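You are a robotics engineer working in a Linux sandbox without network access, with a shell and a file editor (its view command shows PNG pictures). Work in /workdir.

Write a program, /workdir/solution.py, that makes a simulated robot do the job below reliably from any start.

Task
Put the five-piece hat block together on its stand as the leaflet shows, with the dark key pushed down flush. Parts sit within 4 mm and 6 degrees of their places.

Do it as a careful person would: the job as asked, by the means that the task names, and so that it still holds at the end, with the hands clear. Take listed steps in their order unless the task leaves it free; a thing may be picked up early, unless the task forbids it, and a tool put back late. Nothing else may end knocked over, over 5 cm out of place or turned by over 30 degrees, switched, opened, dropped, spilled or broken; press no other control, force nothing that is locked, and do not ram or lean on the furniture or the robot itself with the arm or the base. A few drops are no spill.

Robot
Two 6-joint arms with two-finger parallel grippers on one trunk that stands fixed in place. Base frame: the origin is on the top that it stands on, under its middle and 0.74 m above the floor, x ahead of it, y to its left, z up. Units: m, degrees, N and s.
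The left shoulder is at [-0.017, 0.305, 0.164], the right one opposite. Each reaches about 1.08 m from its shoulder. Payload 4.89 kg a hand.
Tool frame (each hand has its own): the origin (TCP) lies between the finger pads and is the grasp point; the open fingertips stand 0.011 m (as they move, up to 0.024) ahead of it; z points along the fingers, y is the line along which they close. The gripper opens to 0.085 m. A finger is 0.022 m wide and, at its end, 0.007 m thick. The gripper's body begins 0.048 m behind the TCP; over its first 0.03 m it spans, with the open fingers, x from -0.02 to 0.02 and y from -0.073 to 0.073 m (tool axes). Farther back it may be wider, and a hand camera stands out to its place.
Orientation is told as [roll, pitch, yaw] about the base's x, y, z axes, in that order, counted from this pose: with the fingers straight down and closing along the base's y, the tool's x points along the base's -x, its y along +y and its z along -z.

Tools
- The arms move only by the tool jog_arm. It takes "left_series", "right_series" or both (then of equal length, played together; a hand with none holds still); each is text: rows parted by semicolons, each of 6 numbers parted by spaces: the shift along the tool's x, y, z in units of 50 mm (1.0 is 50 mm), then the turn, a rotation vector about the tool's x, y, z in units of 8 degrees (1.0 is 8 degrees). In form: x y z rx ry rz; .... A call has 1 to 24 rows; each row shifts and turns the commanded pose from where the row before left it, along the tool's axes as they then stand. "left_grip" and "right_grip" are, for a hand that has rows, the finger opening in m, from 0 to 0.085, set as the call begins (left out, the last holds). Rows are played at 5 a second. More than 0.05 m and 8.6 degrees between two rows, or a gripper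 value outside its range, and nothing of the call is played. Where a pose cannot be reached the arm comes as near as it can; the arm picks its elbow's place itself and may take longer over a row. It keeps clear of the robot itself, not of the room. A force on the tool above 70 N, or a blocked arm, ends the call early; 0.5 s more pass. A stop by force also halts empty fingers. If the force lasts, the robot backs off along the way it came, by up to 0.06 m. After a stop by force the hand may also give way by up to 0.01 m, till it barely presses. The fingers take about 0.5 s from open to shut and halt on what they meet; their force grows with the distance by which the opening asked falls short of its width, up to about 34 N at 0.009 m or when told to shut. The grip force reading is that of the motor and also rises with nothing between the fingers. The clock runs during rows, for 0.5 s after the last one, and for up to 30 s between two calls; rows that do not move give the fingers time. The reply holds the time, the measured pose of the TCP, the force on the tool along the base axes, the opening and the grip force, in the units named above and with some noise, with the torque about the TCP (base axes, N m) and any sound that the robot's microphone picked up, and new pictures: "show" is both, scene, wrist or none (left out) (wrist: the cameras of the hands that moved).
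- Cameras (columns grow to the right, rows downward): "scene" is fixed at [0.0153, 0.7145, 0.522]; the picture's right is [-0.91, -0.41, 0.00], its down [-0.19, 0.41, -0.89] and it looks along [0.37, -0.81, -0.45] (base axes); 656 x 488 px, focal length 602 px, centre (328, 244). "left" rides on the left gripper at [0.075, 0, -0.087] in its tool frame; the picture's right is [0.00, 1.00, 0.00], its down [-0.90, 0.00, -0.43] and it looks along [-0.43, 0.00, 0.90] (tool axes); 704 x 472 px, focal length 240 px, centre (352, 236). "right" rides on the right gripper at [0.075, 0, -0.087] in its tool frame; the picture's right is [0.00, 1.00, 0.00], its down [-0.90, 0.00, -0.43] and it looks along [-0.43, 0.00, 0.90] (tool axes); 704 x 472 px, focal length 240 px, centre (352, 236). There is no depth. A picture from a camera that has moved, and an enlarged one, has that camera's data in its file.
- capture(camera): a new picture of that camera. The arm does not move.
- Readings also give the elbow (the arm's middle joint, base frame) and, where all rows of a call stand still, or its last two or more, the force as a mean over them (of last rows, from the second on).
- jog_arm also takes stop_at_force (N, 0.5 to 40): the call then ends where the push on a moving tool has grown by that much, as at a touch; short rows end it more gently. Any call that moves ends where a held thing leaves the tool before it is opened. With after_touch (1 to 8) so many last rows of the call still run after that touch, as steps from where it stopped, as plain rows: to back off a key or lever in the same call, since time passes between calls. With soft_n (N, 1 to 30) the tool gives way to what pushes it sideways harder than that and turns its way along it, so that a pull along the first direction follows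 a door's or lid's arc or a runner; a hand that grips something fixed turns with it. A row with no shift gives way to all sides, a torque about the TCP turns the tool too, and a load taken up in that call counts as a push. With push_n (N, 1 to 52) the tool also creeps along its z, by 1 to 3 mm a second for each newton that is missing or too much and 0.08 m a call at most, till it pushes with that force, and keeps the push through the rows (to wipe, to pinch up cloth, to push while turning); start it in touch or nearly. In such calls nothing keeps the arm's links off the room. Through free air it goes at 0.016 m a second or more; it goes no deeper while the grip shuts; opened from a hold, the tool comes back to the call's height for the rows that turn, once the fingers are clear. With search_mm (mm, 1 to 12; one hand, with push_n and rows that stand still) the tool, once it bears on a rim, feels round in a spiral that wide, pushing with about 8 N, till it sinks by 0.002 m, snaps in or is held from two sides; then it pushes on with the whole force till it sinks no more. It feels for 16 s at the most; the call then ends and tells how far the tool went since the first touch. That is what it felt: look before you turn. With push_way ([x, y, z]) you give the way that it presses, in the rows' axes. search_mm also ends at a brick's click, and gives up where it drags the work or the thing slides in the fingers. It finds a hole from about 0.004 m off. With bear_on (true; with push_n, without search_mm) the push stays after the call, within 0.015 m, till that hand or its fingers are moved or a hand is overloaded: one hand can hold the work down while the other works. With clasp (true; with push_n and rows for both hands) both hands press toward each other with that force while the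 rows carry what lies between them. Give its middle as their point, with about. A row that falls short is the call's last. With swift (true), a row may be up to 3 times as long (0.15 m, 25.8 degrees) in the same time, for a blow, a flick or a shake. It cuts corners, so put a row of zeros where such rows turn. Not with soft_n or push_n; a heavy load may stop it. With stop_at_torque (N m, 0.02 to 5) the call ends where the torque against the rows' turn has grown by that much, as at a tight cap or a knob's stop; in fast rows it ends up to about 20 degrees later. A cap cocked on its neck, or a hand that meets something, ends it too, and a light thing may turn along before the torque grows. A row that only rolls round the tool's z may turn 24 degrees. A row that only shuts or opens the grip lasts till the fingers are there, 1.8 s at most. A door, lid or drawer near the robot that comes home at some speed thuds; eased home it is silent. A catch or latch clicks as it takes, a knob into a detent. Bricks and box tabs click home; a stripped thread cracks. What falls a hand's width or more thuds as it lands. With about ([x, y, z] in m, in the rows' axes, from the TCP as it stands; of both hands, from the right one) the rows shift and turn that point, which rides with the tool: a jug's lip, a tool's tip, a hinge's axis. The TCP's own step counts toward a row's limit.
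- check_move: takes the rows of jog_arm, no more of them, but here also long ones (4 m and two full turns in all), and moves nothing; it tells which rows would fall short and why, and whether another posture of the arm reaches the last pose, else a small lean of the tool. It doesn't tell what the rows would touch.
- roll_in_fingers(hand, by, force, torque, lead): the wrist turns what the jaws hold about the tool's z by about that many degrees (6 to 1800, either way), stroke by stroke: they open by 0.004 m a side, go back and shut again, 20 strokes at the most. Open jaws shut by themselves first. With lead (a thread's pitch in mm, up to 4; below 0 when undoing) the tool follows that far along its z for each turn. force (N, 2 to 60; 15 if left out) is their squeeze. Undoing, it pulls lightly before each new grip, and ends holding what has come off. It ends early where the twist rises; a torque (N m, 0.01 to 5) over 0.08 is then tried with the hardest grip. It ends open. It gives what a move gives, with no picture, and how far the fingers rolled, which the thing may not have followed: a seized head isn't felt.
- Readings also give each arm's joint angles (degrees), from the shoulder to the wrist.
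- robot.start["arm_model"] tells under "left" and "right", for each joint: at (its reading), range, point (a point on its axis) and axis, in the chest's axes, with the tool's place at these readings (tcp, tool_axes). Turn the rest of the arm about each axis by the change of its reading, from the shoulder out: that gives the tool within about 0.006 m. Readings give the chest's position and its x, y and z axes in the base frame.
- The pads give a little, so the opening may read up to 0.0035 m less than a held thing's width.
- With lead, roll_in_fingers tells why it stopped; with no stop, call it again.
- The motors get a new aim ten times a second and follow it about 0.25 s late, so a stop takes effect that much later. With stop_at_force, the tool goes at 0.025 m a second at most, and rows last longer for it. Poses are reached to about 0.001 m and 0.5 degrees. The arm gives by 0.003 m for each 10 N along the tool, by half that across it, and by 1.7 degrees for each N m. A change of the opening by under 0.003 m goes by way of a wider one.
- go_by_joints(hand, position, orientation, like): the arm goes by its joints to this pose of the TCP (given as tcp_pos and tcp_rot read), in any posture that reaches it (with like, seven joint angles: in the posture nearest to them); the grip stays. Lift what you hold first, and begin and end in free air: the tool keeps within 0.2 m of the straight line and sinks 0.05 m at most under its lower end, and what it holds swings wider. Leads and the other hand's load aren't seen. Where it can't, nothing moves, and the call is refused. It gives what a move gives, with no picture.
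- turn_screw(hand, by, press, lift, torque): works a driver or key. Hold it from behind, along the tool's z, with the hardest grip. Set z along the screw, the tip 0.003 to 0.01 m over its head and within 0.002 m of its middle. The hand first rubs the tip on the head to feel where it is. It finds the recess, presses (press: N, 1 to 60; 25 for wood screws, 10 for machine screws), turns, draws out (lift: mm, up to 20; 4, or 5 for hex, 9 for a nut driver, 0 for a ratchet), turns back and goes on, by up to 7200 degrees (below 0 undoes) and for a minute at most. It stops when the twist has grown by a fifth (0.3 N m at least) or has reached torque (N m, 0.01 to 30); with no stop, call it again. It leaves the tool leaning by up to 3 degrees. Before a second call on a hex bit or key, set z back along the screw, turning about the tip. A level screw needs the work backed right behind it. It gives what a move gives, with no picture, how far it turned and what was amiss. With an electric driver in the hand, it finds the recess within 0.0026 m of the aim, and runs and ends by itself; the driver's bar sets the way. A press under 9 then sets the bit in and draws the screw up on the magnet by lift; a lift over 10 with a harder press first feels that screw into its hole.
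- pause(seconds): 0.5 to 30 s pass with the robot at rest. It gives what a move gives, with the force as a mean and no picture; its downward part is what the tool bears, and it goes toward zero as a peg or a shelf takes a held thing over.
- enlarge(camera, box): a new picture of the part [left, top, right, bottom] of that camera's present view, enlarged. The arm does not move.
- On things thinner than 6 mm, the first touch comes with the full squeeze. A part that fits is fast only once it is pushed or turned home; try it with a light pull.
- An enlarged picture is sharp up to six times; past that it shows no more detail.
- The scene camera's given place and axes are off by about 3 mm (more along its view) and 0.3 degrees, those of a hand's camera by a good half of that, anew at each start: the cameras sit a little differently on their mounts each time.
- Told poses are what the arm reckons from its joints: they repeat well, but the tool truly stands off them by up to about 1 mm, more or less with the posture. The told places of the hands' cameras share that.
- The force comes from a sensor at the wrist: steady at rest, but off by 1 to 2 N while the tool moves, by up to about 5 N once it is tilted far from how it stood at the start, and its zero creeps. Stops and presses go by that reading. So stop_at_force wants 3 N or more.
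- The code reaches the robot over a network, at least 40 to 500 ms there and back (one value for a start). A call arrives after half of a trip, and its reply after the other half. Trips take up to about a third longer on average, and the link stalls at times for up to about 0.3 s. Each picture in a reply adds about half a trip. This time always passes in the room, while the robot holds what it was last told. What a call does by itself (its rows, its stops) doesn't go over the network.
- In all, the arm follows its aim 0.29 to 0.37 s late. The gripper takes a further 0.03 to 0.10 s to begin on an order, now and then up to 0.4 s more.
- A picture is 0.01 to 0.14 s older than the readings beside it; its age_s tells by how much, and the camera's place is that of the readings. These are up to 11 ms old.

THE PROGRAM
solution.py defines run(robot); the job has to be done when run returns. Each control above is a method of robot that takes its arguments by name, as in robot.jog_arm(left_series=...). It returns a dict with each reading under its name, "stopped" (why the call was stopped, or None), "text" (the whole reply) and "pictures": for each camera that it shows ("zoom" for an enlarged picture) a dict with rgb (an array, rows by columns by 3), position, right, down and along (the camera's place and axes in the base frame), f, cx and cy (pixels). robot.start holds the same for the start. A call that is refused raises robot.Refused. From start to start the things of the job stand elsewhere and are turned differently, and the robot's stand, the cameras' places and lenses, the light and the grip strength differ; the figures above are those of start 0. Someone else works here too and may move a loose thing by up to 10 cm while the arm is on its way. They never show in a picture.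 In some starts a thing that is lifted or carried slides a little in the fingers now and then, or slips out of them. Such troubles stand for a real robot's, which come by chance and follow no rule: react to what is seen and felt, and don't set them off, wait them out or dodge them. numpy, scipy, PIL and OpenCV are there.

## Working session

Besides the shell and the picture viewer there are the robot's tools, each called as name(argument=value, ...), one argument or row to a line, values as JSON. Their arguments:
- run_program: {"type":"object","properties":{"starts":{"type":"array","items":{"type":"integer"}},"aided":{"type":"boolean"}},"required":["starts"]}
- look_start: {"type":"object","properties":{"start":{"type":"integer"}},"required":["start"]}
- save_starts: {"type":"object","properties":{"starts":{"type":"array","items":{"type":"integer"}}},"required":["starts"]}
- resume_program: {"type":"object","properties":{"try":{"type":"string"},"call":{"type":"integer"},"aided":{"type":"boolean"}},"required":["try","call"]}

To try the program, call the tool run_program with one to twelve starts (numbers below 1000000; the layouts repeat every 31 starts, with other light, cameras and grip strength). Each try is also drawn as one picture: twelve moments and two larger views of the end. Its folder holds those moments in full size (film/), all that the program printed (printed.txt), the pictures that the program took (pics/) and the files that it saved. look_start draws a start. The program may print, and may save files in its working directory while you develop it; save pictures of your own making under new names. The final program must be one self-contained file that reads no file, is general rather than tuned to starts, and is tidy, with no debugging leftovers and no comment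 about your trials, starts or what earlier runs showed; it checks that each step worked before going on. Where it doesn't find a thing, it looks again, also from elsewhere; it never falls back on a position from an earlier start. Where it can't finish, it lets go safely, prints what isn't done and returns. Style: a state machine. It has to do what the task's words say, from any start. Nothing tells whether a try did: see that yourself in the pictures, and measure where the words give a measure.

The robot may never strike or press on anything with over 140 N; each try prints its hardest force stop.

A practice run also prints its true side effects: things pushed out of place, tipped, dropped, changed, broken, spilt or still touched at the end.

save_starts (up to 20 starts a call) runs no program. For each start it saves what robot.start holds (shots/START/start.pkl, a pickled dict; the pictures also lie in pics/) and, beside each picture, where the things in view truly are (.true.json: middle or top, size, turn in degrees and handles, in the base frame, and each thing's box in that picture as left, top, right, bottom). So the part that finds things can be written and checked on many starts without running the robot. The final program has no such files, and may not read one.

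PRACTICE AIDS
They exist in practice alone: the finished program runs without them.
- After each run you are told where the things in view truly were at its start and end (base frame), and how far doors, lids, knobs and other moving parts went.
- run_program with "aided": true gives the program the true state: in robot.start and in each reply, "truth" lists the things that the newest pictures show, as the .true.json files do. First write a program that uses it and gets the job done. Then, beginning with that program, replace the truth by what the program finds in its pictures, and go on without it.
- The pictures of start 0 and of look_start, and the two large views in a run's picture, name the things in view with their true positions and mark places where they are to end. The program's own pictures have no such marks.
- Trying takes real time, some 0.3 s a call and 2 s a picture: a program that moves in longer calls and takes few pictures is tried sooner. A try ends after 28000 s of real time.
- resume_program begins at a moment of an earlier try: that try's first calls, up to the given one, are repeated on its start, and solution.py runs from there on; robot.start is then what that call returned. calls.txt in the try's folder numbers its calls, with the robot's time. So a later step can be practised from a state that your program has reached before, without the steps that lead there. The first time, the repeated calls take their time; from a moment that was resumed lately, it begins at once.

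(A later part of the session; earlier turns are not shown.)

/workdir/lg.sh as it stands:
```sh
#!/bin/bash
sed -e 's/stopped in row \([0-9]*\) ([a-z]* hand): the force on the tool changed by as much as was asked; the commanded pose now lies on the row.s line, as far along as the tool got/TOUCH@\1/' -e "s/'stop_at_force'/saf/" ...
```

run_program(
  starts=[170,174,175,177,179,183,185,171,172,173,176,178],
  aided=true,
)

```text
start 170: the program ran to its end; ended at 1335 s after 771 calls; force stops 0; side effects: block side1 was dropped, not set down; block end0 was dropped, not set down; picture: runs/035_start170/film.png
truly, at the start (base frame, m): hat block stand middle [0.337, 0.053, 0.015], turned -101.0 degrees; oval block collar middle [0.35, 0.385, 0.02], turned -96.0 degrees; brass block peg middle [0.29, 0.216, 0.032], turned 146.0 degrees; long block piece middle [0.337, -0.38, 0.063], turned 57.0 degrees; short block piece middle [0.588, -0.22, 0.055], turned -98.0 degrees; long block piece middle [0.325, -0.16, 0.063], turned 95.0 degrees; short block piece middle [0.124, -0.249, 0.022], turned -3.0 degrees; dark block key middle [0.384, -0.255, 0.063], turned 116.0 degrees; hat block leaflet middle [0.6, 0.06, 0.133], turned -90.0 degrees; collar board middle [0.35, 0.335, 0.01], turned -90.0 degrees
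truly, at the end (base frame, m): hat block stand middle [0.337, 0.053, 0.015], turned -101.0 degrees; oval block collar middle [0.337, 0.052, 0.036], turned -103.0 degrees; long block piece middle [0.327, 0.002, 0.085], turned -102.0 degrees; short block piece middle [0.274, 0.065, 0.085], turned 79.0 degrees; long block piece middle [0.347, 0.103, 0.085], turned 79.0 degrees; short block piece middle [0.399, 0.041, 0.085], turned -101.0 degrees; dark block key middle [0.336, 0.052, 0.085], turned 79.0 degrees
Setback: injected drop
The collar is not where it was.
Setback: injected drop
The short piece is not where it was.
Setback: injected drop
The long piece is not where it was.
The hat block is together.

start 174: the program ran to its end; ended at 1381 s after 785 calls; force stops 0; side effects: none; picture: runs/035_start174/film.png
truly, at the start (base frame, m): hat block stand middle [0.315, 0.062, 0.015], turned -93.0 degrees; oval block collar middle [0.337, 0.336, 0.02], turned -96.0 degrees; brass block peg middle [0.337, 0.336, 0.032], turned -96.0 degrees; long block piece middle [0.331, -0.368, 0.063], turned 77.0 degrees; short block piece middle [0.247, -0.244, 0.063], turned 104.0 degrees; long block piece middle [0.371, -0.139, 0.063], turned 92.0 degrees; short block piece middle [0.123, -0.158, 0.055], turned -112.0 degrees; dark block key middle [0.221, -0.153, 0.063], turned -98.0 degrees; hat block leaflet middle [0.6, 0.06, 0.133], turned -90.0 degrees; block piece board middle [0.344, -0.235, 0.004], turned -88.0 degrees; collar board middle [0.337, 0.336, 0.01], turned -96.0 degrees
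truly, at the end (base frame, m): hat block stand middle [0.315, 0.062, 0.015], turned -93.0 degrees; oval block collar middle [0.315, 0.062, 0.036], turned -93.0 degrees; long block piece middle [0.312, 0.01, 0.085], turned -94.0 degrees; short block piece middle [0.252, 0.065, 0.085], turned 86.0 degrees; long block piece middle [0.319, 0.113, 0.085], turned 86.0 degrees; short block piece middle [0.379, 0.058, 0.085], turned -94.0 degrees; dark block key middle [0.316, 0.061, 0.085], turned -94.0 degrees
Setback: injected drop
The collar is not where it was.
Setback: injected drop
The short piece is not where it was.
Setback: injected drop
The long piece is not where it was.
The key is not where it was.
Setback: the left arm was stopped on its way: stopped in row 20 (left hand): the held thing left the tool; the commanded pose is now the measured one
The key is not where it was.
The hat block is together.

start 175: the program ran to its end; ended at 1083 s after 636 calls; force stops 0; side effects: block key was dropped, not set down; block side1 was dropped, not set down; picture: runs/035_start175/film.png
truly, at the start (base frame, m): hat block stand middle [0.358, 0.062, 0.015], turned -88.0 degrees; oval block collar middle [0.327, 0.343, 0.02], turned -97.0 degrees; brass block peg middle [0.349, 0.196, 0.017], turned 160.0 degrees; long block piece middle [0.303, -0.37, 0.063], turned -65.0 degrees; short block piece middle [0.457, -0.347, 0.063], turned -6.0 degrees; long block piece middle [0.273, -0.115, 0.063], turned 98.0 degrees; short block piece middle [0.455, -0.224, 0.063], turned -65.0 degrees; dark block key middle [0.333, -0.221, 0.063], turned 157.0 degrees; hat block leaflet middle [0.6, 0.06, 0.133], turned -90.0 degrees; block piece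 board middle [0.343, -0.238, 0.004], turned -91.0 degrees; collar board middle [0.327, 0.343, 0.01], turned -97.0 degrees
truly, at the end (base frame, m): hat block stand middle [0.358, 0.062, 0.015], turned -88.0 degrees; oval block collar middle [0.357, 0.062, 0.036], turned -88.0 degrees; long block piece middle [0.359, 0.011, 0.085], turned -88.0 degrees; short block piece middle [0.293, 0.06, 0.085], turned 92.0 degrees; long block piece middle [0.357, 0.114, 0.085], turned 91.0 degrees; short block piece middle [0.421, 0.064, 0.085], turned -89.0 degrees; dark block key middle [0.357, 0.062, 0.085], turned -88.0 degrees
Setback: injected drop
The short piece is not where it was.
Setback: injected drop
The long piece is not where it was.
Setback: injected drop
The key is not where it was.
The hat block is together.

start 177: the program ran to its end; ended at 1202 s after 638 calls; force stops 0; side effects: none; picture: runs/035_start177/film.png
truly, at the start (base frame, m): hat block stand middle [0.29, 0.068, 0.015], turned -93.0 degrees; oval block collar middle [0.295, 0.34, 0.02], turned -89.0 degrees; brass block peg middle [0.23, 0.193, 0.008], turned -20.0 degrees; long block piece middle [0.362, -0.389, 0.062], turned -16.0 degrees; short block piece middle [0.512, -0.216, 0.055], turned 84.0 degrees; long block piece middle [0.33, -0.14, 0.063], turned 90.0 degrees; short block piece middle [0.062, -0.173, 0.055], turned -89.0 degrees; dark block key middle [0.186, -0.108, 0.063], turned -161.0 degrees; hat block leaflet middle [0.558, 0.071, 0.133], turned -91.0 degrees; collar board middle [0.295, 0.34, 0.01], turned -89.0 degrees; block piece board middle [0.3, -0.235, 0.004], turned -90.0 degrees
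truly, at the end (base frame, m): hat block stand middle [0.29, 0.068, 0.015], turned -93.0 degrees; oval block collar middle [0.291, 0.069, 0.036], turned -92.0 degrees; brass block peg middle [0.291, 0.068, 0.03], turned -44.0 degrees; long block piece middle [0.343, -0.051, 0.057], turned -81.0 degrees; short block piece middle [0.227, 0.071, 0.085], turned 87.0 degrees; long block piece middle [0.294, 0.12, 0.085], turned 87.0 degrees; short block piece middle [0.352, 0.066, 0.085], turned -93.0 degrees; dark block key middle [0.186, -0.108, 0.063], turned -161.0 degrees
Setback: injected drop
The peg is not where it was.
Setback: injected drop
The short piece is not where it was.
The short piece is not quite in its place.
Setback: injected drop
The long piece is not where it was.
There is no way to take the long piece.
There is no way to take the long piece.
There is no way to take the long piece.
There is no way to take the long piece.
Not done, still to be put in place: long piece, key.

start 179: the program ran to its end; ended at 1469 s after 792 calls; force stops 0; side effects: none; picture: runs/035_start179/film.png
truly, at the start (base frame, m): hat block stand middle [0.345, 0.01, 0.015], turned -90.0 degrees; oval block collar middle [0.319, 0.346, 0.02], turned 160.0 degrees; brass block peg middle [0.292, 0.143, 0.008], turned 171.0 degrees; long block piece middle [0.384, -0.364, 0.063], turned -1.0 degrees; short block piece middle [0.563, -0.299, 0.055], turned 171.0 degrees; long block piece middle [0.362, -0.173, 0.063], turned 89.0 degrees; short block piece middle [0.302, -0.287, 0.063], turned -78.0 degrees; dark block key middle [0.194, -0.182, 0.063], turned -117.0 degrees; hat block leaflet middle [0.604, 0.034, 0.133], turned -91.0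 degrees; block piece board middle [0.33, -0.267, 0.004], turned -91.0 degrees
truly, at the end (base frame, m): hat block stand middle [0.337, 0.036, 0.015], turned -93.0 degrees; oval block collar middle [0.338, 0.037, 0.036], turned 87.0 degrees; brass block peg middle [0.338, 0.036, 0.03], turned 0.0 degrees; long block piece middle [0.335, -0.013, 0.085], turned -94.0 degrees; short block piece middle [0.274, 0.042, 0.085], turned 86.0 degrees; long block piece middle [0.341, 0.089, 0.085], turned 87.0 degrees; short block piece middle [0.401, 0.034, 0.085], turned -93.0 degrees; dark block key middle [0.247, -0.081, 0.048], turned -133.0 degrees
Setback: injected drop
The collar is not where it was.
Setback: injected drop
The long piece is not where it was.
Setback: the stand is not seen where it should be
The stand is not where it was.
Setback: not found: stand, peg, collar, short piece, short piece, long piece
The collar board is not where it was.
Setback: injected drop
The key is not where it was.
The short piece is not quite in its place.
There is no way to take the short piece.
The hat block is together.

start 183: the program ran to its end; ended at 1864 s after 1013 calls; force stops 0; side effects: none; picture: runs/035_start183/film.png
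truly, at the start (base frame, m): hat block stand middle [0.289, 0.054, 0.015], turned 4.0 degrees; oval block collar middle [0.333, 0.336, 0.02], turned -86.0 degrees; brass block peg middle [0.333, 0.336, 0.032], turned -86.0 degrees; long block piece middle [0.344, -0.442, 0.055], turned 93.0 degrees; short block piece middle [0.213, -0.325, 0.063], turned -53.0 degrees; long block piece middle [0.371, -0.151, 0.063], turned 87.0 degrees; short block piece middle [0.203, -0.238, 0.063], turned -44.0 degrees; dark block key middle [0.546, -0.217, 0.055], turned 57.0 degrees; hat block leaflet middle [0.607, 0.067, 0.133], turned -89.0 degrees; block piece board middle [0.335, -0.244, 0.004], turned -93.0 degrees; collar board middle [0.333, 0.336, 0.01], turned -86.0 degrees
truly, at the end (base frame, m): hat block stand middle [0.289, 0.054, 0.015], turned 4.0 degrees; oval block collar middle [0.289, 0.054, 0.036], turned -176.0 degrees; long block piece middle [0.34, 0.057, 0.085], turned 4.0 degrees; short block piece middle [0.285, 0.117, 0.085], turned 4.0 degrees; long block piece middle [0.238, 0.05, 0.085], turned -176.0 degrees; short block piece middle [0.293, -0.01, 0.085], turned -176.0 degrees; dark block key middle [0.289, 0.053, 0.085], turned 4.0 degrees
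Setback: injected drop
The peg is not where it was.
Setback: injected drop
The collar is not where it was.
The collar is not where it was.
Setback: the right arm was stopped on its way: stopped in row 4 (right hand): the held thing left the tool; the commanded pose is now the measured one
The short piece is not where it was.
Setback: the right arm was stopped on its way: stopped in row 22 (right hand): the held thing left the tool; the commanded pose is now the measured one
The short piece is not where it was.
Setback: the short piece did not come up
The short piece is not where it was.
Setback: injected drop
The key is not where it was.
Setback: the right arm was stopped on its way: stopped in row 8 (right hand): the held thing left the tool; the commanded pose is now the measured one
The key is not where it was.
The hat block is together.

start 185: the program ran to its end; ended at 1363 s after 655 calls; force stops 0; side effects: none; picture: runs/035_start185/film.png
truly, at the start (base frame, m): hat block stand middle [0.295, 0.06, 0.015], turned -90.0 degrees; oval block collar middle [0.263, 0.363, 0.02], turned -79.0 degrees; brass block peg middle [0.237, 0.202, 0.024], turned 29.0 degrees; long block piece middle [0.329, -0.393, 0.062], turned 175.0 degrees; short block piece middle [0.057, -0.127, 0.055], turned 10.0 degrees; long block piece middle [0.411, -0.227, 0.063], turned -82.0 degrees; short block piece middle [0.221, -0.2, 0.063], turned -167.0 degrees; dark block key middle [0.164, -0.107, 0.063], turned 126.0 degrees; hat block leaflet middle [0.561, 0.058, 0.133], turned -91.0 degrees; collar board middle [0.3, 0.335, 0.01], turned -90.0 degrees; block piece board middle [0.3, -0.235, 0.004], turned -90.0 degrees
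truly, at the end (base frame, m): hat block stand middle [0.295, 0.06, 0.015], turned -90.0 degrees; oval block collar middle [0.295, 0.06, 0.036], turned -90.0 degrees; brass block peg middle [0.295, 0.06, 0.03], turned 6.0 degrees; long block piece middle [0.295, 0.009, 0.085], turned -90.0 degrees; short block piece middle [0.232, 0.061, 0.085], turned 90.0 degrees; long block piece middle [0.295, 0.112, 0.085], turned 90.0 degrees; short block piece middle [0.358, 0.06, 0.085], turned -90.0 degrees; dark block key middle [0.295, 0.06, 0.085], turned 90.0 degrees
Setback: injected drop
The short piece is not where it was.
Setback: injected drop
The short piece is not where it was.
Setback: the short piece slipped out
The short piece is not where it was.
Setback: injected drop
The long piece is not where it was.
The hat block is together.

start 171: the program ran to its end; ended at 1295 s after 616 calls; force stops 0; side effects: none; picture: runs/035_start171/film.png
truly, at the start (base frame, m): hat block stand middle [0.244, 0.063, 0.015], turned -91.0 degrees; oval block collar middle [0.292, 0.398, 0.02], turned -170.0 degrees; brass block peg middle [0.418, 0.169, 0.024], turned -160.0 degrees; long block piece middle [0.34, -0.399, 0.061], turned 137.0 degrees; short block piece middle [0.415, -0.228, 0.063], turned -156.0 degrees; long block piece middle [0.33, -0.14, 0.063], turned 90.0 degrees; short block piece middle [0.02, -0.16, 0.055], turned 42.0 degrees; dark block key middle [0.334, -0.242, 0.063], turned -79.0 degrees; hat block leaflet middle [0.555, 0.063, 0.133], turned -90.0 degrees; block piece board middle [0.3, -0.235, 0.004], turned -90.0 degrees
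truly, at the end (base frame, m): hat block stand middle [0.244, 0.062, 0.015], turned -91.0 degrees; oval block collar middle [0.244, 0.062, 0.036], turned 90.0 degrees; brass block peg middle [0.244, 0.063, 0.03], turned 140.0 degrees; long block piece middle [0.243, 0.011, 0.085], turned -91.0 degrees; long block piece middle [0.147, 0.195, 0.034], turned -42.0 degrees; short block piece middle [0.181, 0.063, 0.085], turned 88.0 degrees; dark block key middle [0.334, -0.242, 0.063], turned -79.0 degrees
Setback: injected drop
The peg is not where it was.
Setback: injected drop
The collar is not where it was.
Setback: the short piece slipped out
The short piece is not where it was.
Setback: injected drop
The long piece is not where it was.
There is no way to take the long piece.
There is no way to take the long piece.
There is no way to take the long piece.
There is no way to take the long piece.
Not done, still to be put in place: long piece, key.

start 172: the program ran to its end; ended at 2075 s after 1015 calls; force stops 0; side effects: block end0 was dropped, not set down; block end1 was dropped, not set down; picture: runs/035_start172/film.png
truly, at the start (base frame, m): hat block stand middle [0.338, 0.064, 0.015], turned -90.0 degrees; oval block collar middle [0.32, 0.373, 0.02], turned -161.0 degrees; brass block peg middle [0.27, 0.204, 0.024], turned 5.0 degrees; long block piece middle [0.287, -0.404, 0.061], turned 164.0 degrees; short block piece middle [0.622, -0.214, 0.055], turned -151.0 degrees; long block piece middle [0.33, -0.148, 0.063], turned 50.0 degrees; short block piece middle [0.192, -0.124, 0.063], turned -7.0 degrees; dark block key middle [0.45, -0.335, 0.063], turned -8.0 degrees; hat block leaflet middle [0.599, 0.058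, 0.133], turned -91.0 degrees; block piece board middle [0.322, -0.238, 0.004], turned -93.0 degrees; collar board middle [0.338, 0.343, 0.01], turned -89.0 degrees
truly, at the end (base frame, m): hat block stand middle [0.338, 0.065, 0.015], turned -90.0 degrees; oval block collar middle [0.338, 0.065, 0.036], turned 89.0 degrees; brass block peg middle [0.338, 0.065, 0.03], turned 8.0 degrees; long block piece middle [0.287, -0.404, 0.061], turned 164.0 degrees; short block piece middle [0.589, -0.128, 0.034], turned -158.0 degrees; long block piece middle [0.33, -0.15, 0.063], turned 51.0 degrees; short block piece middle [0.275, 0.065, 0.085], turned 90.0 degrees; dark block key middle [0.45, -0.335, 0.063], turned -8.0 degrees
Setback: injected drop
The collar is not where it was.
The collar is not quite in its place.
Setback: injected drop
The short piece is not where it was.
Setback: injected drop
The short piece is not where it was.
Setback: not found: short piece
Setback: not found: short piece
Setback: not found: short piece
Setback: not found: short piece
Setback: not found: short piece
There is no way to take the short piece.
There is no way to take the short piece.
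There is no way to take the short piece.
There is no way to take the short piece.
Not done, still to be put in place: short piece, long piece, long piece, key.

start 173: the program ran to its end; ended at 1401 s after 690 calls; force stops 0; side effects: block end0 was dropped, not set down; block side1 was dropped, not set down; picture: runs/035_start173/film.png
truly, at the start (base frame, m): hat block stand middle [0.324, -0.033, 0.015], turned -92.0 degrees; oval block collar middle [0.322, 0.232, 0.02], turned -95.0 degrees; brass block peg middle [0.322, 0.232, 0.032], turned -95.0 degrees; long block piece middle [0.308, -0.466, 0.063], turned -171.0 degrees; short block piece middle [0.218, -0.269, 0.063], turned -89.0 degrees; long block piece middle [0.32, -0.199, 0.063], turned 90.0 degrees; short block piece middle [0.464, -0.407, 0.063], turned -164.0 degrees; dark block key middle [0.388, -0.31, 0.063], turned 153.0 degrees; hat block leaflet middle [0.603, -0.061, 0.133], turned -90.0 degrees; block piece board middle [0.35, -0.335, 0.004], turned -90.0 degrees; collar board middle [0.322, 0.232, 0.01], turned -95.0 degrees
truly, at the end (base frame, m): hat block stand middle [0.324, -0.033, 0.015], turned -92.0 degrees; oval block collar middle [0.324, -0.033, 0.036], turned -92.0 degrees; brass block peg middle [0.325, -0.033, 0.03], turned -152.0 degrees; long block piece middle [0.228, -0.397, 0.035], turned 51.0 degrees; short block piece middle [0.261, -0.03, 0.085], turned 88.0 degrees; long block piece middle [0.326, 0.019, 0.085], turned 88.0 degrees; short block piece middle [0.387, -0.035, 0.085], turned -92.0 degrees; dark block key middle [0.39, -0.308, 0.063], turned 153.0 degrees
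Setback: the left arm was stopped on its way: stopped in row 11 (left hand): the held thing left the tool; the commanded pose is now the measured one
The collar is not where it was.
Setback: injected drop
The short piece is not where it was.
The long piece is not where it was.
Setback: injected drop
The long piece is not where it was.
Setback: injected drop
The long piece is not where it was.
There is no way to take the long piece.
There is no way to take the long piece.
There is no way to take the long piece.
There is no way to take the long piece.
Not done, still to be put in place: long piece, key.

start 176: the program ran to its end; ended at 1426 s after 731 calls; force stops 0; side effects: none; picture: runs/035_start176/film.png
truly, at the start (base frame, m): hat block stand middle [0.276, 0.11, 0.015], turned -88.0 degrees; oval block collar middle [0.3, 0.385, 0.02], turned -90.0 degrees; brass block peg middle [0.224, 0.252, 0.024], turned -140.0 degrees; short block piece middle [0.305, -0.397, 0.055], turned -158.0 degrees; long block piece middle [0.334, -0.066, 0.063], turned 86.0 degrees; short block piece middle [0.163, -0.201, 0.063], turned -36.0 degrees; dark block key middle [0.568, -0.19, 0.055], turned 67.0 degrees; hat block leaflet middle [0.551, 0.111, 0.133], turned -90.0 degrees; collar board middle [0.3, 0.385, 0.01], turned -90.0 degrees
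truly, at the end (base frame, m): hat block stand middle [0.276, 0.11, 0.015], turned -88.0 degrees; oval block collar middle [0.276, 0.11, 0.036], turned -88.0 degrees; brass block peg middle [0.276, 0.11, 0.03], turned 173.0 degrees; long block piece middle [0.278, 0.059, 0.085], turned -88.0 degrees; short block piece middle [0.213, 0.107, 0.085], turned 92.0 degrees; long block piece middle [0.275, 0.162, 0.085], turned 91.0 degrees; short block piece middle [0.339, 0.112, 0.085], turned -88.0 degrees; dark block key middle [0.276, 0.111, 0.085], turned 91.0 degrees
Setback: injected drop
The peg is not where it was.
Setback: injected drop
The collar is not where it was.
Setback: there is no place for the collar
Setback: injected drop
The short piece is not where it was.
The hat block is together.

start 178: the program ran to its end; ended at 1254 s after 748 calls; force stops 0; side effects: none; picture: runs/035_start178/film.png
truly, at the start (base frame, m): hat block stand middle [0.27, 0.05, 0.015], turned 85.0 degrees; oval block collar middle [0.334, 0.322, 0.02], turned -89.0 degrees; brass block peg middle [0.334, 0.322, 0.032], turned -89.0 degrees; long block piece middle [0.359, -0.352, 0.063], turned -74.0 degrees; short block piece middle [0.45, -0.235, 0.063], turned -90.0 degrees; long block piece middle [0.38, -0.14, 0.063], turned 90.0 degrees; short block piece middle [0.188, -0.332, 0.061], turned 109.0 degrees; dark block key middle [0.225, -0.163, 0.063], turned -85.0 degrees; hat block leaflet middle [0.6, 0.06, 0.133], turned -90.0 degrees; block piece board middle [0.35, -0.235, 0.004], turned -90.0 degrees; collar board middle [0.334, 0.322, 0.01], turned -89.0 degrees
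truly, at the end (base frame, m): hat block stand middle [0.27, 0.05, 0.015], turned 85.0 degrees; oval block collar middle [0.269, 0.051, 0.036], turned -94.0 degrees; brass block peg middle [0.27, 0.05, 0.03], turned -175.0 degrees; long block piece middle [0.265, -0.001, 0.085], turned -95.0 degrees; short block piece middle [0.333, 0.045, 0.085], turned -95.0 degrees; long block piece middle [0.274, 0.101, 0.085], turned 85.0 degrees; short block piece middle [0.206, 0.056, 0.085], turned 85.0 degrees; dark block key middle [0.27, 0.05, 0.085], turned -95.0 degrees
Setback: injected drop
The collar is not where it was.
Setback: injected drop
The short piece is not where it was.
The short piece is not quite in its place.
Setback: injected drop
The short piece is not where it was.
The hat block is together.
```

```bash
cd /workdir; ./lg.sh 035_start179 | sed -n '/DROP long/,$p' | grep -vE "at call|^ play|^ plan.*None" | cut -c1-170 | head -170
```

```text
!! DROP long piece [ 374. -129. 133.] lowest 78 call 428
!! Setback: injected drop
== recover real 1340s cpu 81s
!! The long piece is not where it was.
== review real 1345s cpu 81s
 confirm#50 [] lea0.81/4.9 sta0.60/27.9 lon0.63/17.5 pie0.53/21.3 col0.68/16.2 col0.47/27.4 sho0.61/19.5 sho0.72/17.7 key0.59/35.1 peg0.39/5.4
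== find real 1379s cpu 83s
 search long piece 4 (369.7 -96.5 8.4|0.2 -0.1 -154.5) [ 392. -142. 64.] m0.53 1.3s
== choose real 1411s cpu 85s
 plan right long piece 1 ('seat', '(391.2 -141.3 91.6|-179.8 -0.1 -154.5)', '(344.4 8.9 29.9|-0.1 -0.1 179.9)', 'cost 0.7', 0.082) 0.1s
== prepare real 1411s cpu 85s
 fit#51 [84, 85]
 long p q0.79/0.87 (370.1 -96.9 7.7|0.0 -0.1 -154.4) d [ 0.5 -0.5 -0.9] [0.2 0.1 0.1]
 plan right long piece 1 ('seat', '(391.8 -141.9 90.7|-180.0 -0.1 -154.4)', '(344.4 8.9 29.9|-0.1 -0.1 179.9)', 'cost 0.7', 0.082) 0.1s
== approach real 1428s cpu 86s
 fit#52 [86]
 long p q0.76/0.41 (369.0 -96.8 7.6|0.2 -0.1 -154.5) d [-1.2 0.1 0.1] [-0.1 -0.1 -0.1]
== take real 1438s cpu 86s
== carry real 1451s cpu 86s
== put real 1456s cpu 86s
 SLID [ 0.4 -0.1 24.8] [ 0.5 -0.5 -0.3] 0.4s
 fit#53 [87]
 long p q0.68/0.34 (344.6 -16.6 54.5|0.2 0.7 -179.8) d [-0.1 -0.3 -0.1] [ 0. -0.1 0.1]
 stand q0.13/1.48 (344.1 11.9 -0.1|0.1 0.1 -2.4) d [-0.3 3. -0. ] [-0. 0. -2.3]
!! Setback: the stand is not seen where it should be
== recover real 1459s cpu 87s
== carry real 1464s cpu 87s
== put real 1470s cpu 87s
 fit#54 [88]
 long p q0.69/0.35 (369.2 -97.7 56.3|0.4 -0.1 -154.9) d [-0. -0.3 -1.5] [-0.1 -0. -0.1]
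 fit#55 [89]
 long p q0.71/0.36 (369.5 -96.6 22.8|0.0 0.0 -154.4) d [ 0. -0.2 -0.6] [-0. -0. -0.]
== release real 1496s cpu 88s
== review real 1500s cpu 88s
 confirm#56 ['stand', 'long piece', 'collar', 'short piece', 'short piece'] lea0.88/3.7 sta0.14/28.0 lon0.21/18.8 lon0.71/19.4 pie0.72/8.6 col0.63/18.2 col0.19/28.2 sho0.
!! The stand is not where it was.
== find real 1537s cpu 90s
 search stand 4 (336.5 35.8 0.0|-0.0 0.0 -1.8) [336. 36. 15.] m0.28 1.2s
 search stand 8 (336.8 35.9 -0.0|0.0 0.0 -2.3) [337. 36. 15.] m0.31 2.3s
 search stand 12 (336.6 35.8 -0.0|0.0 0.0 -2.3) [337. 36. 15.] m0.31 3.8s
 search stand 16 (336.6 35.9 -0.0|0.0 0.0 -2.2) [337. 36. 15.] m0.31 5.0s
 search stand 20 (336.5 36.0 -0.0|0.0 0.0 -2.0) [336. 36. 15.] m0.31 5.9s
!! Setback: not found: stand, peg, collar, short piece, short piece, long piece
== recover real 1736s cpu 121s
== review real 1741s cpu 121s
 confirm#57 ['collar board'] lon0.73/19.5 pie0.81/22.0 col0.16/4.4 key0.54/37.5
!! The collar board is not where it was.
== find real 1769s cpu 123s
 search stand 4 (337.3 37.9 0.0|-0.0 0.0 -2.8) [337. 38. 15.] m0.32 1.4s
 search collar board 4 (337.4 288.8 -0.0|0.0 0.0 -7.5) [337. 289. 4.] m0.62 1.1s
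 search stand 8 (336.7 36.0 -0.0|-0.0 0.0 -2.9) [337. 36. 15.] m0.34 2.5s
 fit#58 [118, 119, 120, 121, 122, 123, 124, 125]
 stand q0.53/19.37 (336.7 35.7 -0.0|0.0 0.0 -3.0) d [ 0. -0.3 -0. ] [ 0. 0. -0.1]
== choose real 1834s cpu 132s
 plan right long piece 1 ('seat', '(390.5 -141.6 90.6|-180.0 0.0 -154.4)', '(336.7 35.7 30.0|-0.0 -0.0 177.0)', 'cost 2.7', 0.082) 0.1s
== prepare real 1835s cpu 132s
 fit#59 [126, 127]
 long p q0.80/0.83 (370.9 -98.7 7.7|0.1 -0.1 -154.4) d [ 2. -2. 0.2] [-0.1 0. -0. ]
 plan right long piece 1 ('seat', '(392.6 -143.6 90.8|-179.9 -0.1 -154.4)', '(336.7 35.7 30.0|-0.0 -0.0 177.0)', 'cost 2.6', 0.082) 0.1s
== approach real 1856s cpu 132s
 fit#60 [128]
 long p q0.77/0.41 (370.1 -98.3 7.7|0.2 -0.1 -154.5) d [-0.9 0.4 0. ] [-0.1 -0. -0.1]
== take real 1866s cpu 133s
== carry real 1876s cpu 133s
== put real 1880s cpu 133s
 fit#61 [129]
 long p q0.65/0.29 (335.1 9.9 79.0|0.5 0.5 177.3) d [ 0.2 -0.1 0.6] [-0.2 -0.3 -0. ]
 stand q0.76/1.25 (335.7 35.7 -0.0|0.0 0.0 -3.1) d [-1. -0. -0.] [ 0. 0. -0.1]
 fit#62 [130]
 long p q0.65/0.30 (335.2 27.8 55.8|0.1 0.0 176.9) d [ 0. -0. -0.1] [-0.1 0.1 0.1]
 stand q0.73/1.21 (335.9 35.9 -0.0|0.0 0.0 -3.3) d [0.2 0.2 0. ] [ 0. 0. -0.2]
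 fit#63 [131]
 long p q0.69/0.32 (335.9 37.0 53.3|-1.5 -0.1 176.6) d [ 0.1 0.1 -4.2] [1.2 0.5 0.1]
 stand q0.68/1.42 (335.9 36.3 -0.0|0.0 0.0 -3.9) d [-0. 0.5 0. ] [-0. 0. -0.5]
 fit#64 [132]
 long p q0.64/0.33 (335.7 28.9 54.9|-0.1 -0.1 176.0) d [ 0. 0.1 -0.1] [ 0.1 -0.2 -0.2]
 stand q0.67/1.30 (335.8 36.5 -0.0|0.0 0.0 -3.9) d [-0.1 0.2 0. ] [-0. 0. -0.]
== release real 1929s cpu 135s
== check real 1932s cpu 135s
 fit#65 [133, 134]
 stand q0.69/4.48 (337.0 36.7 -0.0|0.0 0.0 -3.8) d [ 1.2 0.1 -0. ] [-0. 0. 0.1]
 fit#66 [133, 134]
 stand q0.74/1.36 (336.9 36.0 -0.1|0.0 0.0 -3.0) d [-0.1 -0.7 -0. ] [-0. 0. 0.8]
 peg q0.21/0.02 (337.4 36.6 5.9|-0.0 0.3 56.4) d [-0.1 0.2 0. ] [-0. -0. -0.]
 collar q0.70/1.14 (336.9 37.0 24.1|-0.0 0.1 -3.6) d [ 0.1 -0.1 0.3] [-0.3 0.1 -0.1]
 short q0.73/0.21 (337.8 36.9 29.9|0.0 -0.3 -3.7) d [0.2 0.3 0.2] [-0. -0.2 -0.1]
 short q0.69/0.47 (336.3 37.0 29.7|-0.1 -0.4 176.4) d [0. 0.3 0.2] [ 0.1 0.3 -0. ]
 long p q0.70/0.82 (337.6 36.6 30.0|0.2 0.1 -3.6) d [ 0. -0.4 0.2] [ 0.2 0. -0. ]
 long p q0.73/0.47 (336.7 36.0 30.0|0.2 -0.2 176.5) d [-0.2 -0.3 0.3] [-0.2 0.1 -0.1]
 confirm#67 [] sta0.62/5.7 lon0.64/3.3 lon0.71/2.5 pie0.58/3.4 col0.84/2.3 col0.53/4.6 sho0.63/3.3 key0.60/10.0
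== choose real 1950s cpu 136s
 plan right key 1 ('seat', '(193.5 -181.8 102.5|179.9 -0.3 -116.7)', '(337.0 36.0 29.9|0.0 0.0 -3.0)', 'cost 1.3', 0.085) 0.1s
== prepare real 1951s cpu 136s
 fit#68 [136, 137]
 key q0.73/1.11 (193.7 -182.6 7.8|0.1 -0.0 153.4) d [ 0.5 -0.6 -0.3] [ 0.2 -0.2 0.1]
 confirm#69 [] sta0.43/4.8 pie0.82/2.6 col0.62/4.5 key0.68/9.0
 plan right key 1 ('seat', '(193.8 -182.5 102.1|180.0 -0.1 -116.6)', '(337.0 36.0 29.9|0.0 0.0 -3.0)', 'cost 1.1', 0.085) 0.1s
== approach real 1968s cpu 137s
 fit#70 [139]
 key q0.75/0.47 (193.2 -182.8 7.8|-0.0 -0.0 153.1) d [-0.5 -0.3 0.1] [ 0.1 -0. -0.3]
== take real 1978s cpu 137s
== carry real 1987s cpu 137s
!! DROP key [ 245. -124. 163.] lowest 108 call 723
!! Setback: injected drop
== recover real 1995s cpu 137s
!! The key is not where it was.
== review real 2000s cpu 137s
 confirm#71 [] lea0.91/3.7 sta0.56/22.0 lon0.57/15.6 lon0.55/14.8 pie0.67/14.6 col0.66/19.4 col0.50/21.6 sho0.60/11.8 sho0.62/11.9
== find real 2030s cpu 139s
 search key 4 (336.6 37.3 31.1|0.6 0.3 -3.7) [337. 37. 86.] m0.42 1.3s
== check real 2059s cpu 141s
 fit#72 [148, 149]
 stand q0.68/4.46 (337.9 37.6 -0.1|-0.0 0.0 -2.7) d [ 1. 1.6 -0. ] [-0. 0. 0.3]
 fit#73 [148, 149]
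 stand q0.75/1.24 (337.3 36.5 -0.1|-0.0 0.0 -2.8) d [-0.7 -1.1 -0. ] [-0. 0. -0.1]
 peg q0.00/0.00 (338.4 38.2 5.9|-0.0 0.3 56.7) d [0. 0. 0.] [-0. -0. -0.]
 collar q0.68/1.18 (337.5 37.7 24.1|-0.1 0.2 -2.9) d [-0.4 -1. -0. ] [0. 0. 0.5]
 short q0.72/0.24 (338.7 38.8 30.0|0.0 -0.4 -3.6) d [-0.3 -0.1 0.2] [ 0.1 -0.1 -0.2]
 short q0.74/0.31 (336.9 37.7 30.1|0.1 -0.5 175.4) d [-0.2 0.6 0.5] [-0.1 0.1 -1.3]
 long p q0.77/0.46 (338.3 38.2 30.2|0.1 0.0 -3.3) d [-0.3 -0. 0.2] [-0.1 -0.1 -0. ]
 long p q0.79/0.46 (338.3 37.9 29.9|0.5 -0.1 176.7) d [0.4 0.4 0.1] [-0.2 -0.1 -0.1]
 key q0.58/0.45 (337.5 39.4 30.9|0.4 0.4 -3.4) d [-0. 0.6 -0.3] [-0.1 0.1 -0. ]
!! The short piece is not quite in its place.
== choose real 2080s cpu 142s
 plan left short piece 1 ('seat', '(279.9 42.4 124.9|-179.9 -0.5 175.4)', '(337.3 36.5 29.9|0.0 -0.0 177.2)', 'cost 0.3', 0.069) 0.1s
!! There is no way to take the short piece.
== look_again real 3762s cpu 1819s
 fit#74 [150, 151]
 short q0.76/0.41 (335.2 38.5 29.7|0.1 -0.7 175.9) d [-1.4 0.3 -0.1] [-0. 0.2 0.5]
 stand q0.61/2.04 (335.8 37.0 -0.1|-0.0 0.0 -3.1) d [-1.5 0.5 0. ] [ 0. -0. -0.4]
== find real 3796s cpu 1820s
== check real 3796s cpu 1820s
 fit#75 [152, 153]
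 stand q0.68/5.28 (336.6 37.5 -0.1|0.0 0.0 -2.9) d [ 0.8 0.4 -0. ] [ 0. -0. 0.3]
 fit#76 [152, 153]
 stand q0.62/1.52 (336.6 37.6 -0.1|-0.0 0.0 -3.1) d [0. 0.1 0. ] [-0. -0. -0.3]
 peg q0.00/0.00 (337.7 39.2 5.9|-0.0 0.3 56.6) d [0. 0. 0.] [-0. 0. 0.]
 collar q0.65/1.33 (336.9 38.7 24.1|-0.0 -0.0 -3.6) d [0.1 0. 0.1] [ 0. -0.2 -0.6]
 short q0.66/0.31 (338.5 40.6 29.7|0.2 -0.6 -4.4) d [ 0.3 -0.1 -0.1] [ 0.1 -0.2 -0.7]
 short q0.71/0.32 (335.8 38.9 29.7|-0.1 -0.7 175.7) d [-0.1 0.3 -0. ] [ 0.1 -0. -0.5]
 long p q0.80/0.59 (337.5 39.2 30.2|0.1 0.1 -3.5) d [ 0.1 0. -0. ] [ 0. 0.1 -0.1]
 long p q0.83/0.68 (337.6 38.9 29.9|0.3 -0.2 176.3) d [-0.2 -0.2 -0.1] [ 0.2 0.1 -0.4]
 key q0.53/0.43 (337.0 39.7 30.6|0.3 0.2 -3.6) d [ 0.1 -0.5 -0.3] [-0.2 -0.1 -0.1]
== choose real 3808s cpu 1821s
== finish real 3808s cpu 1821s
!! The hat block is together.
```

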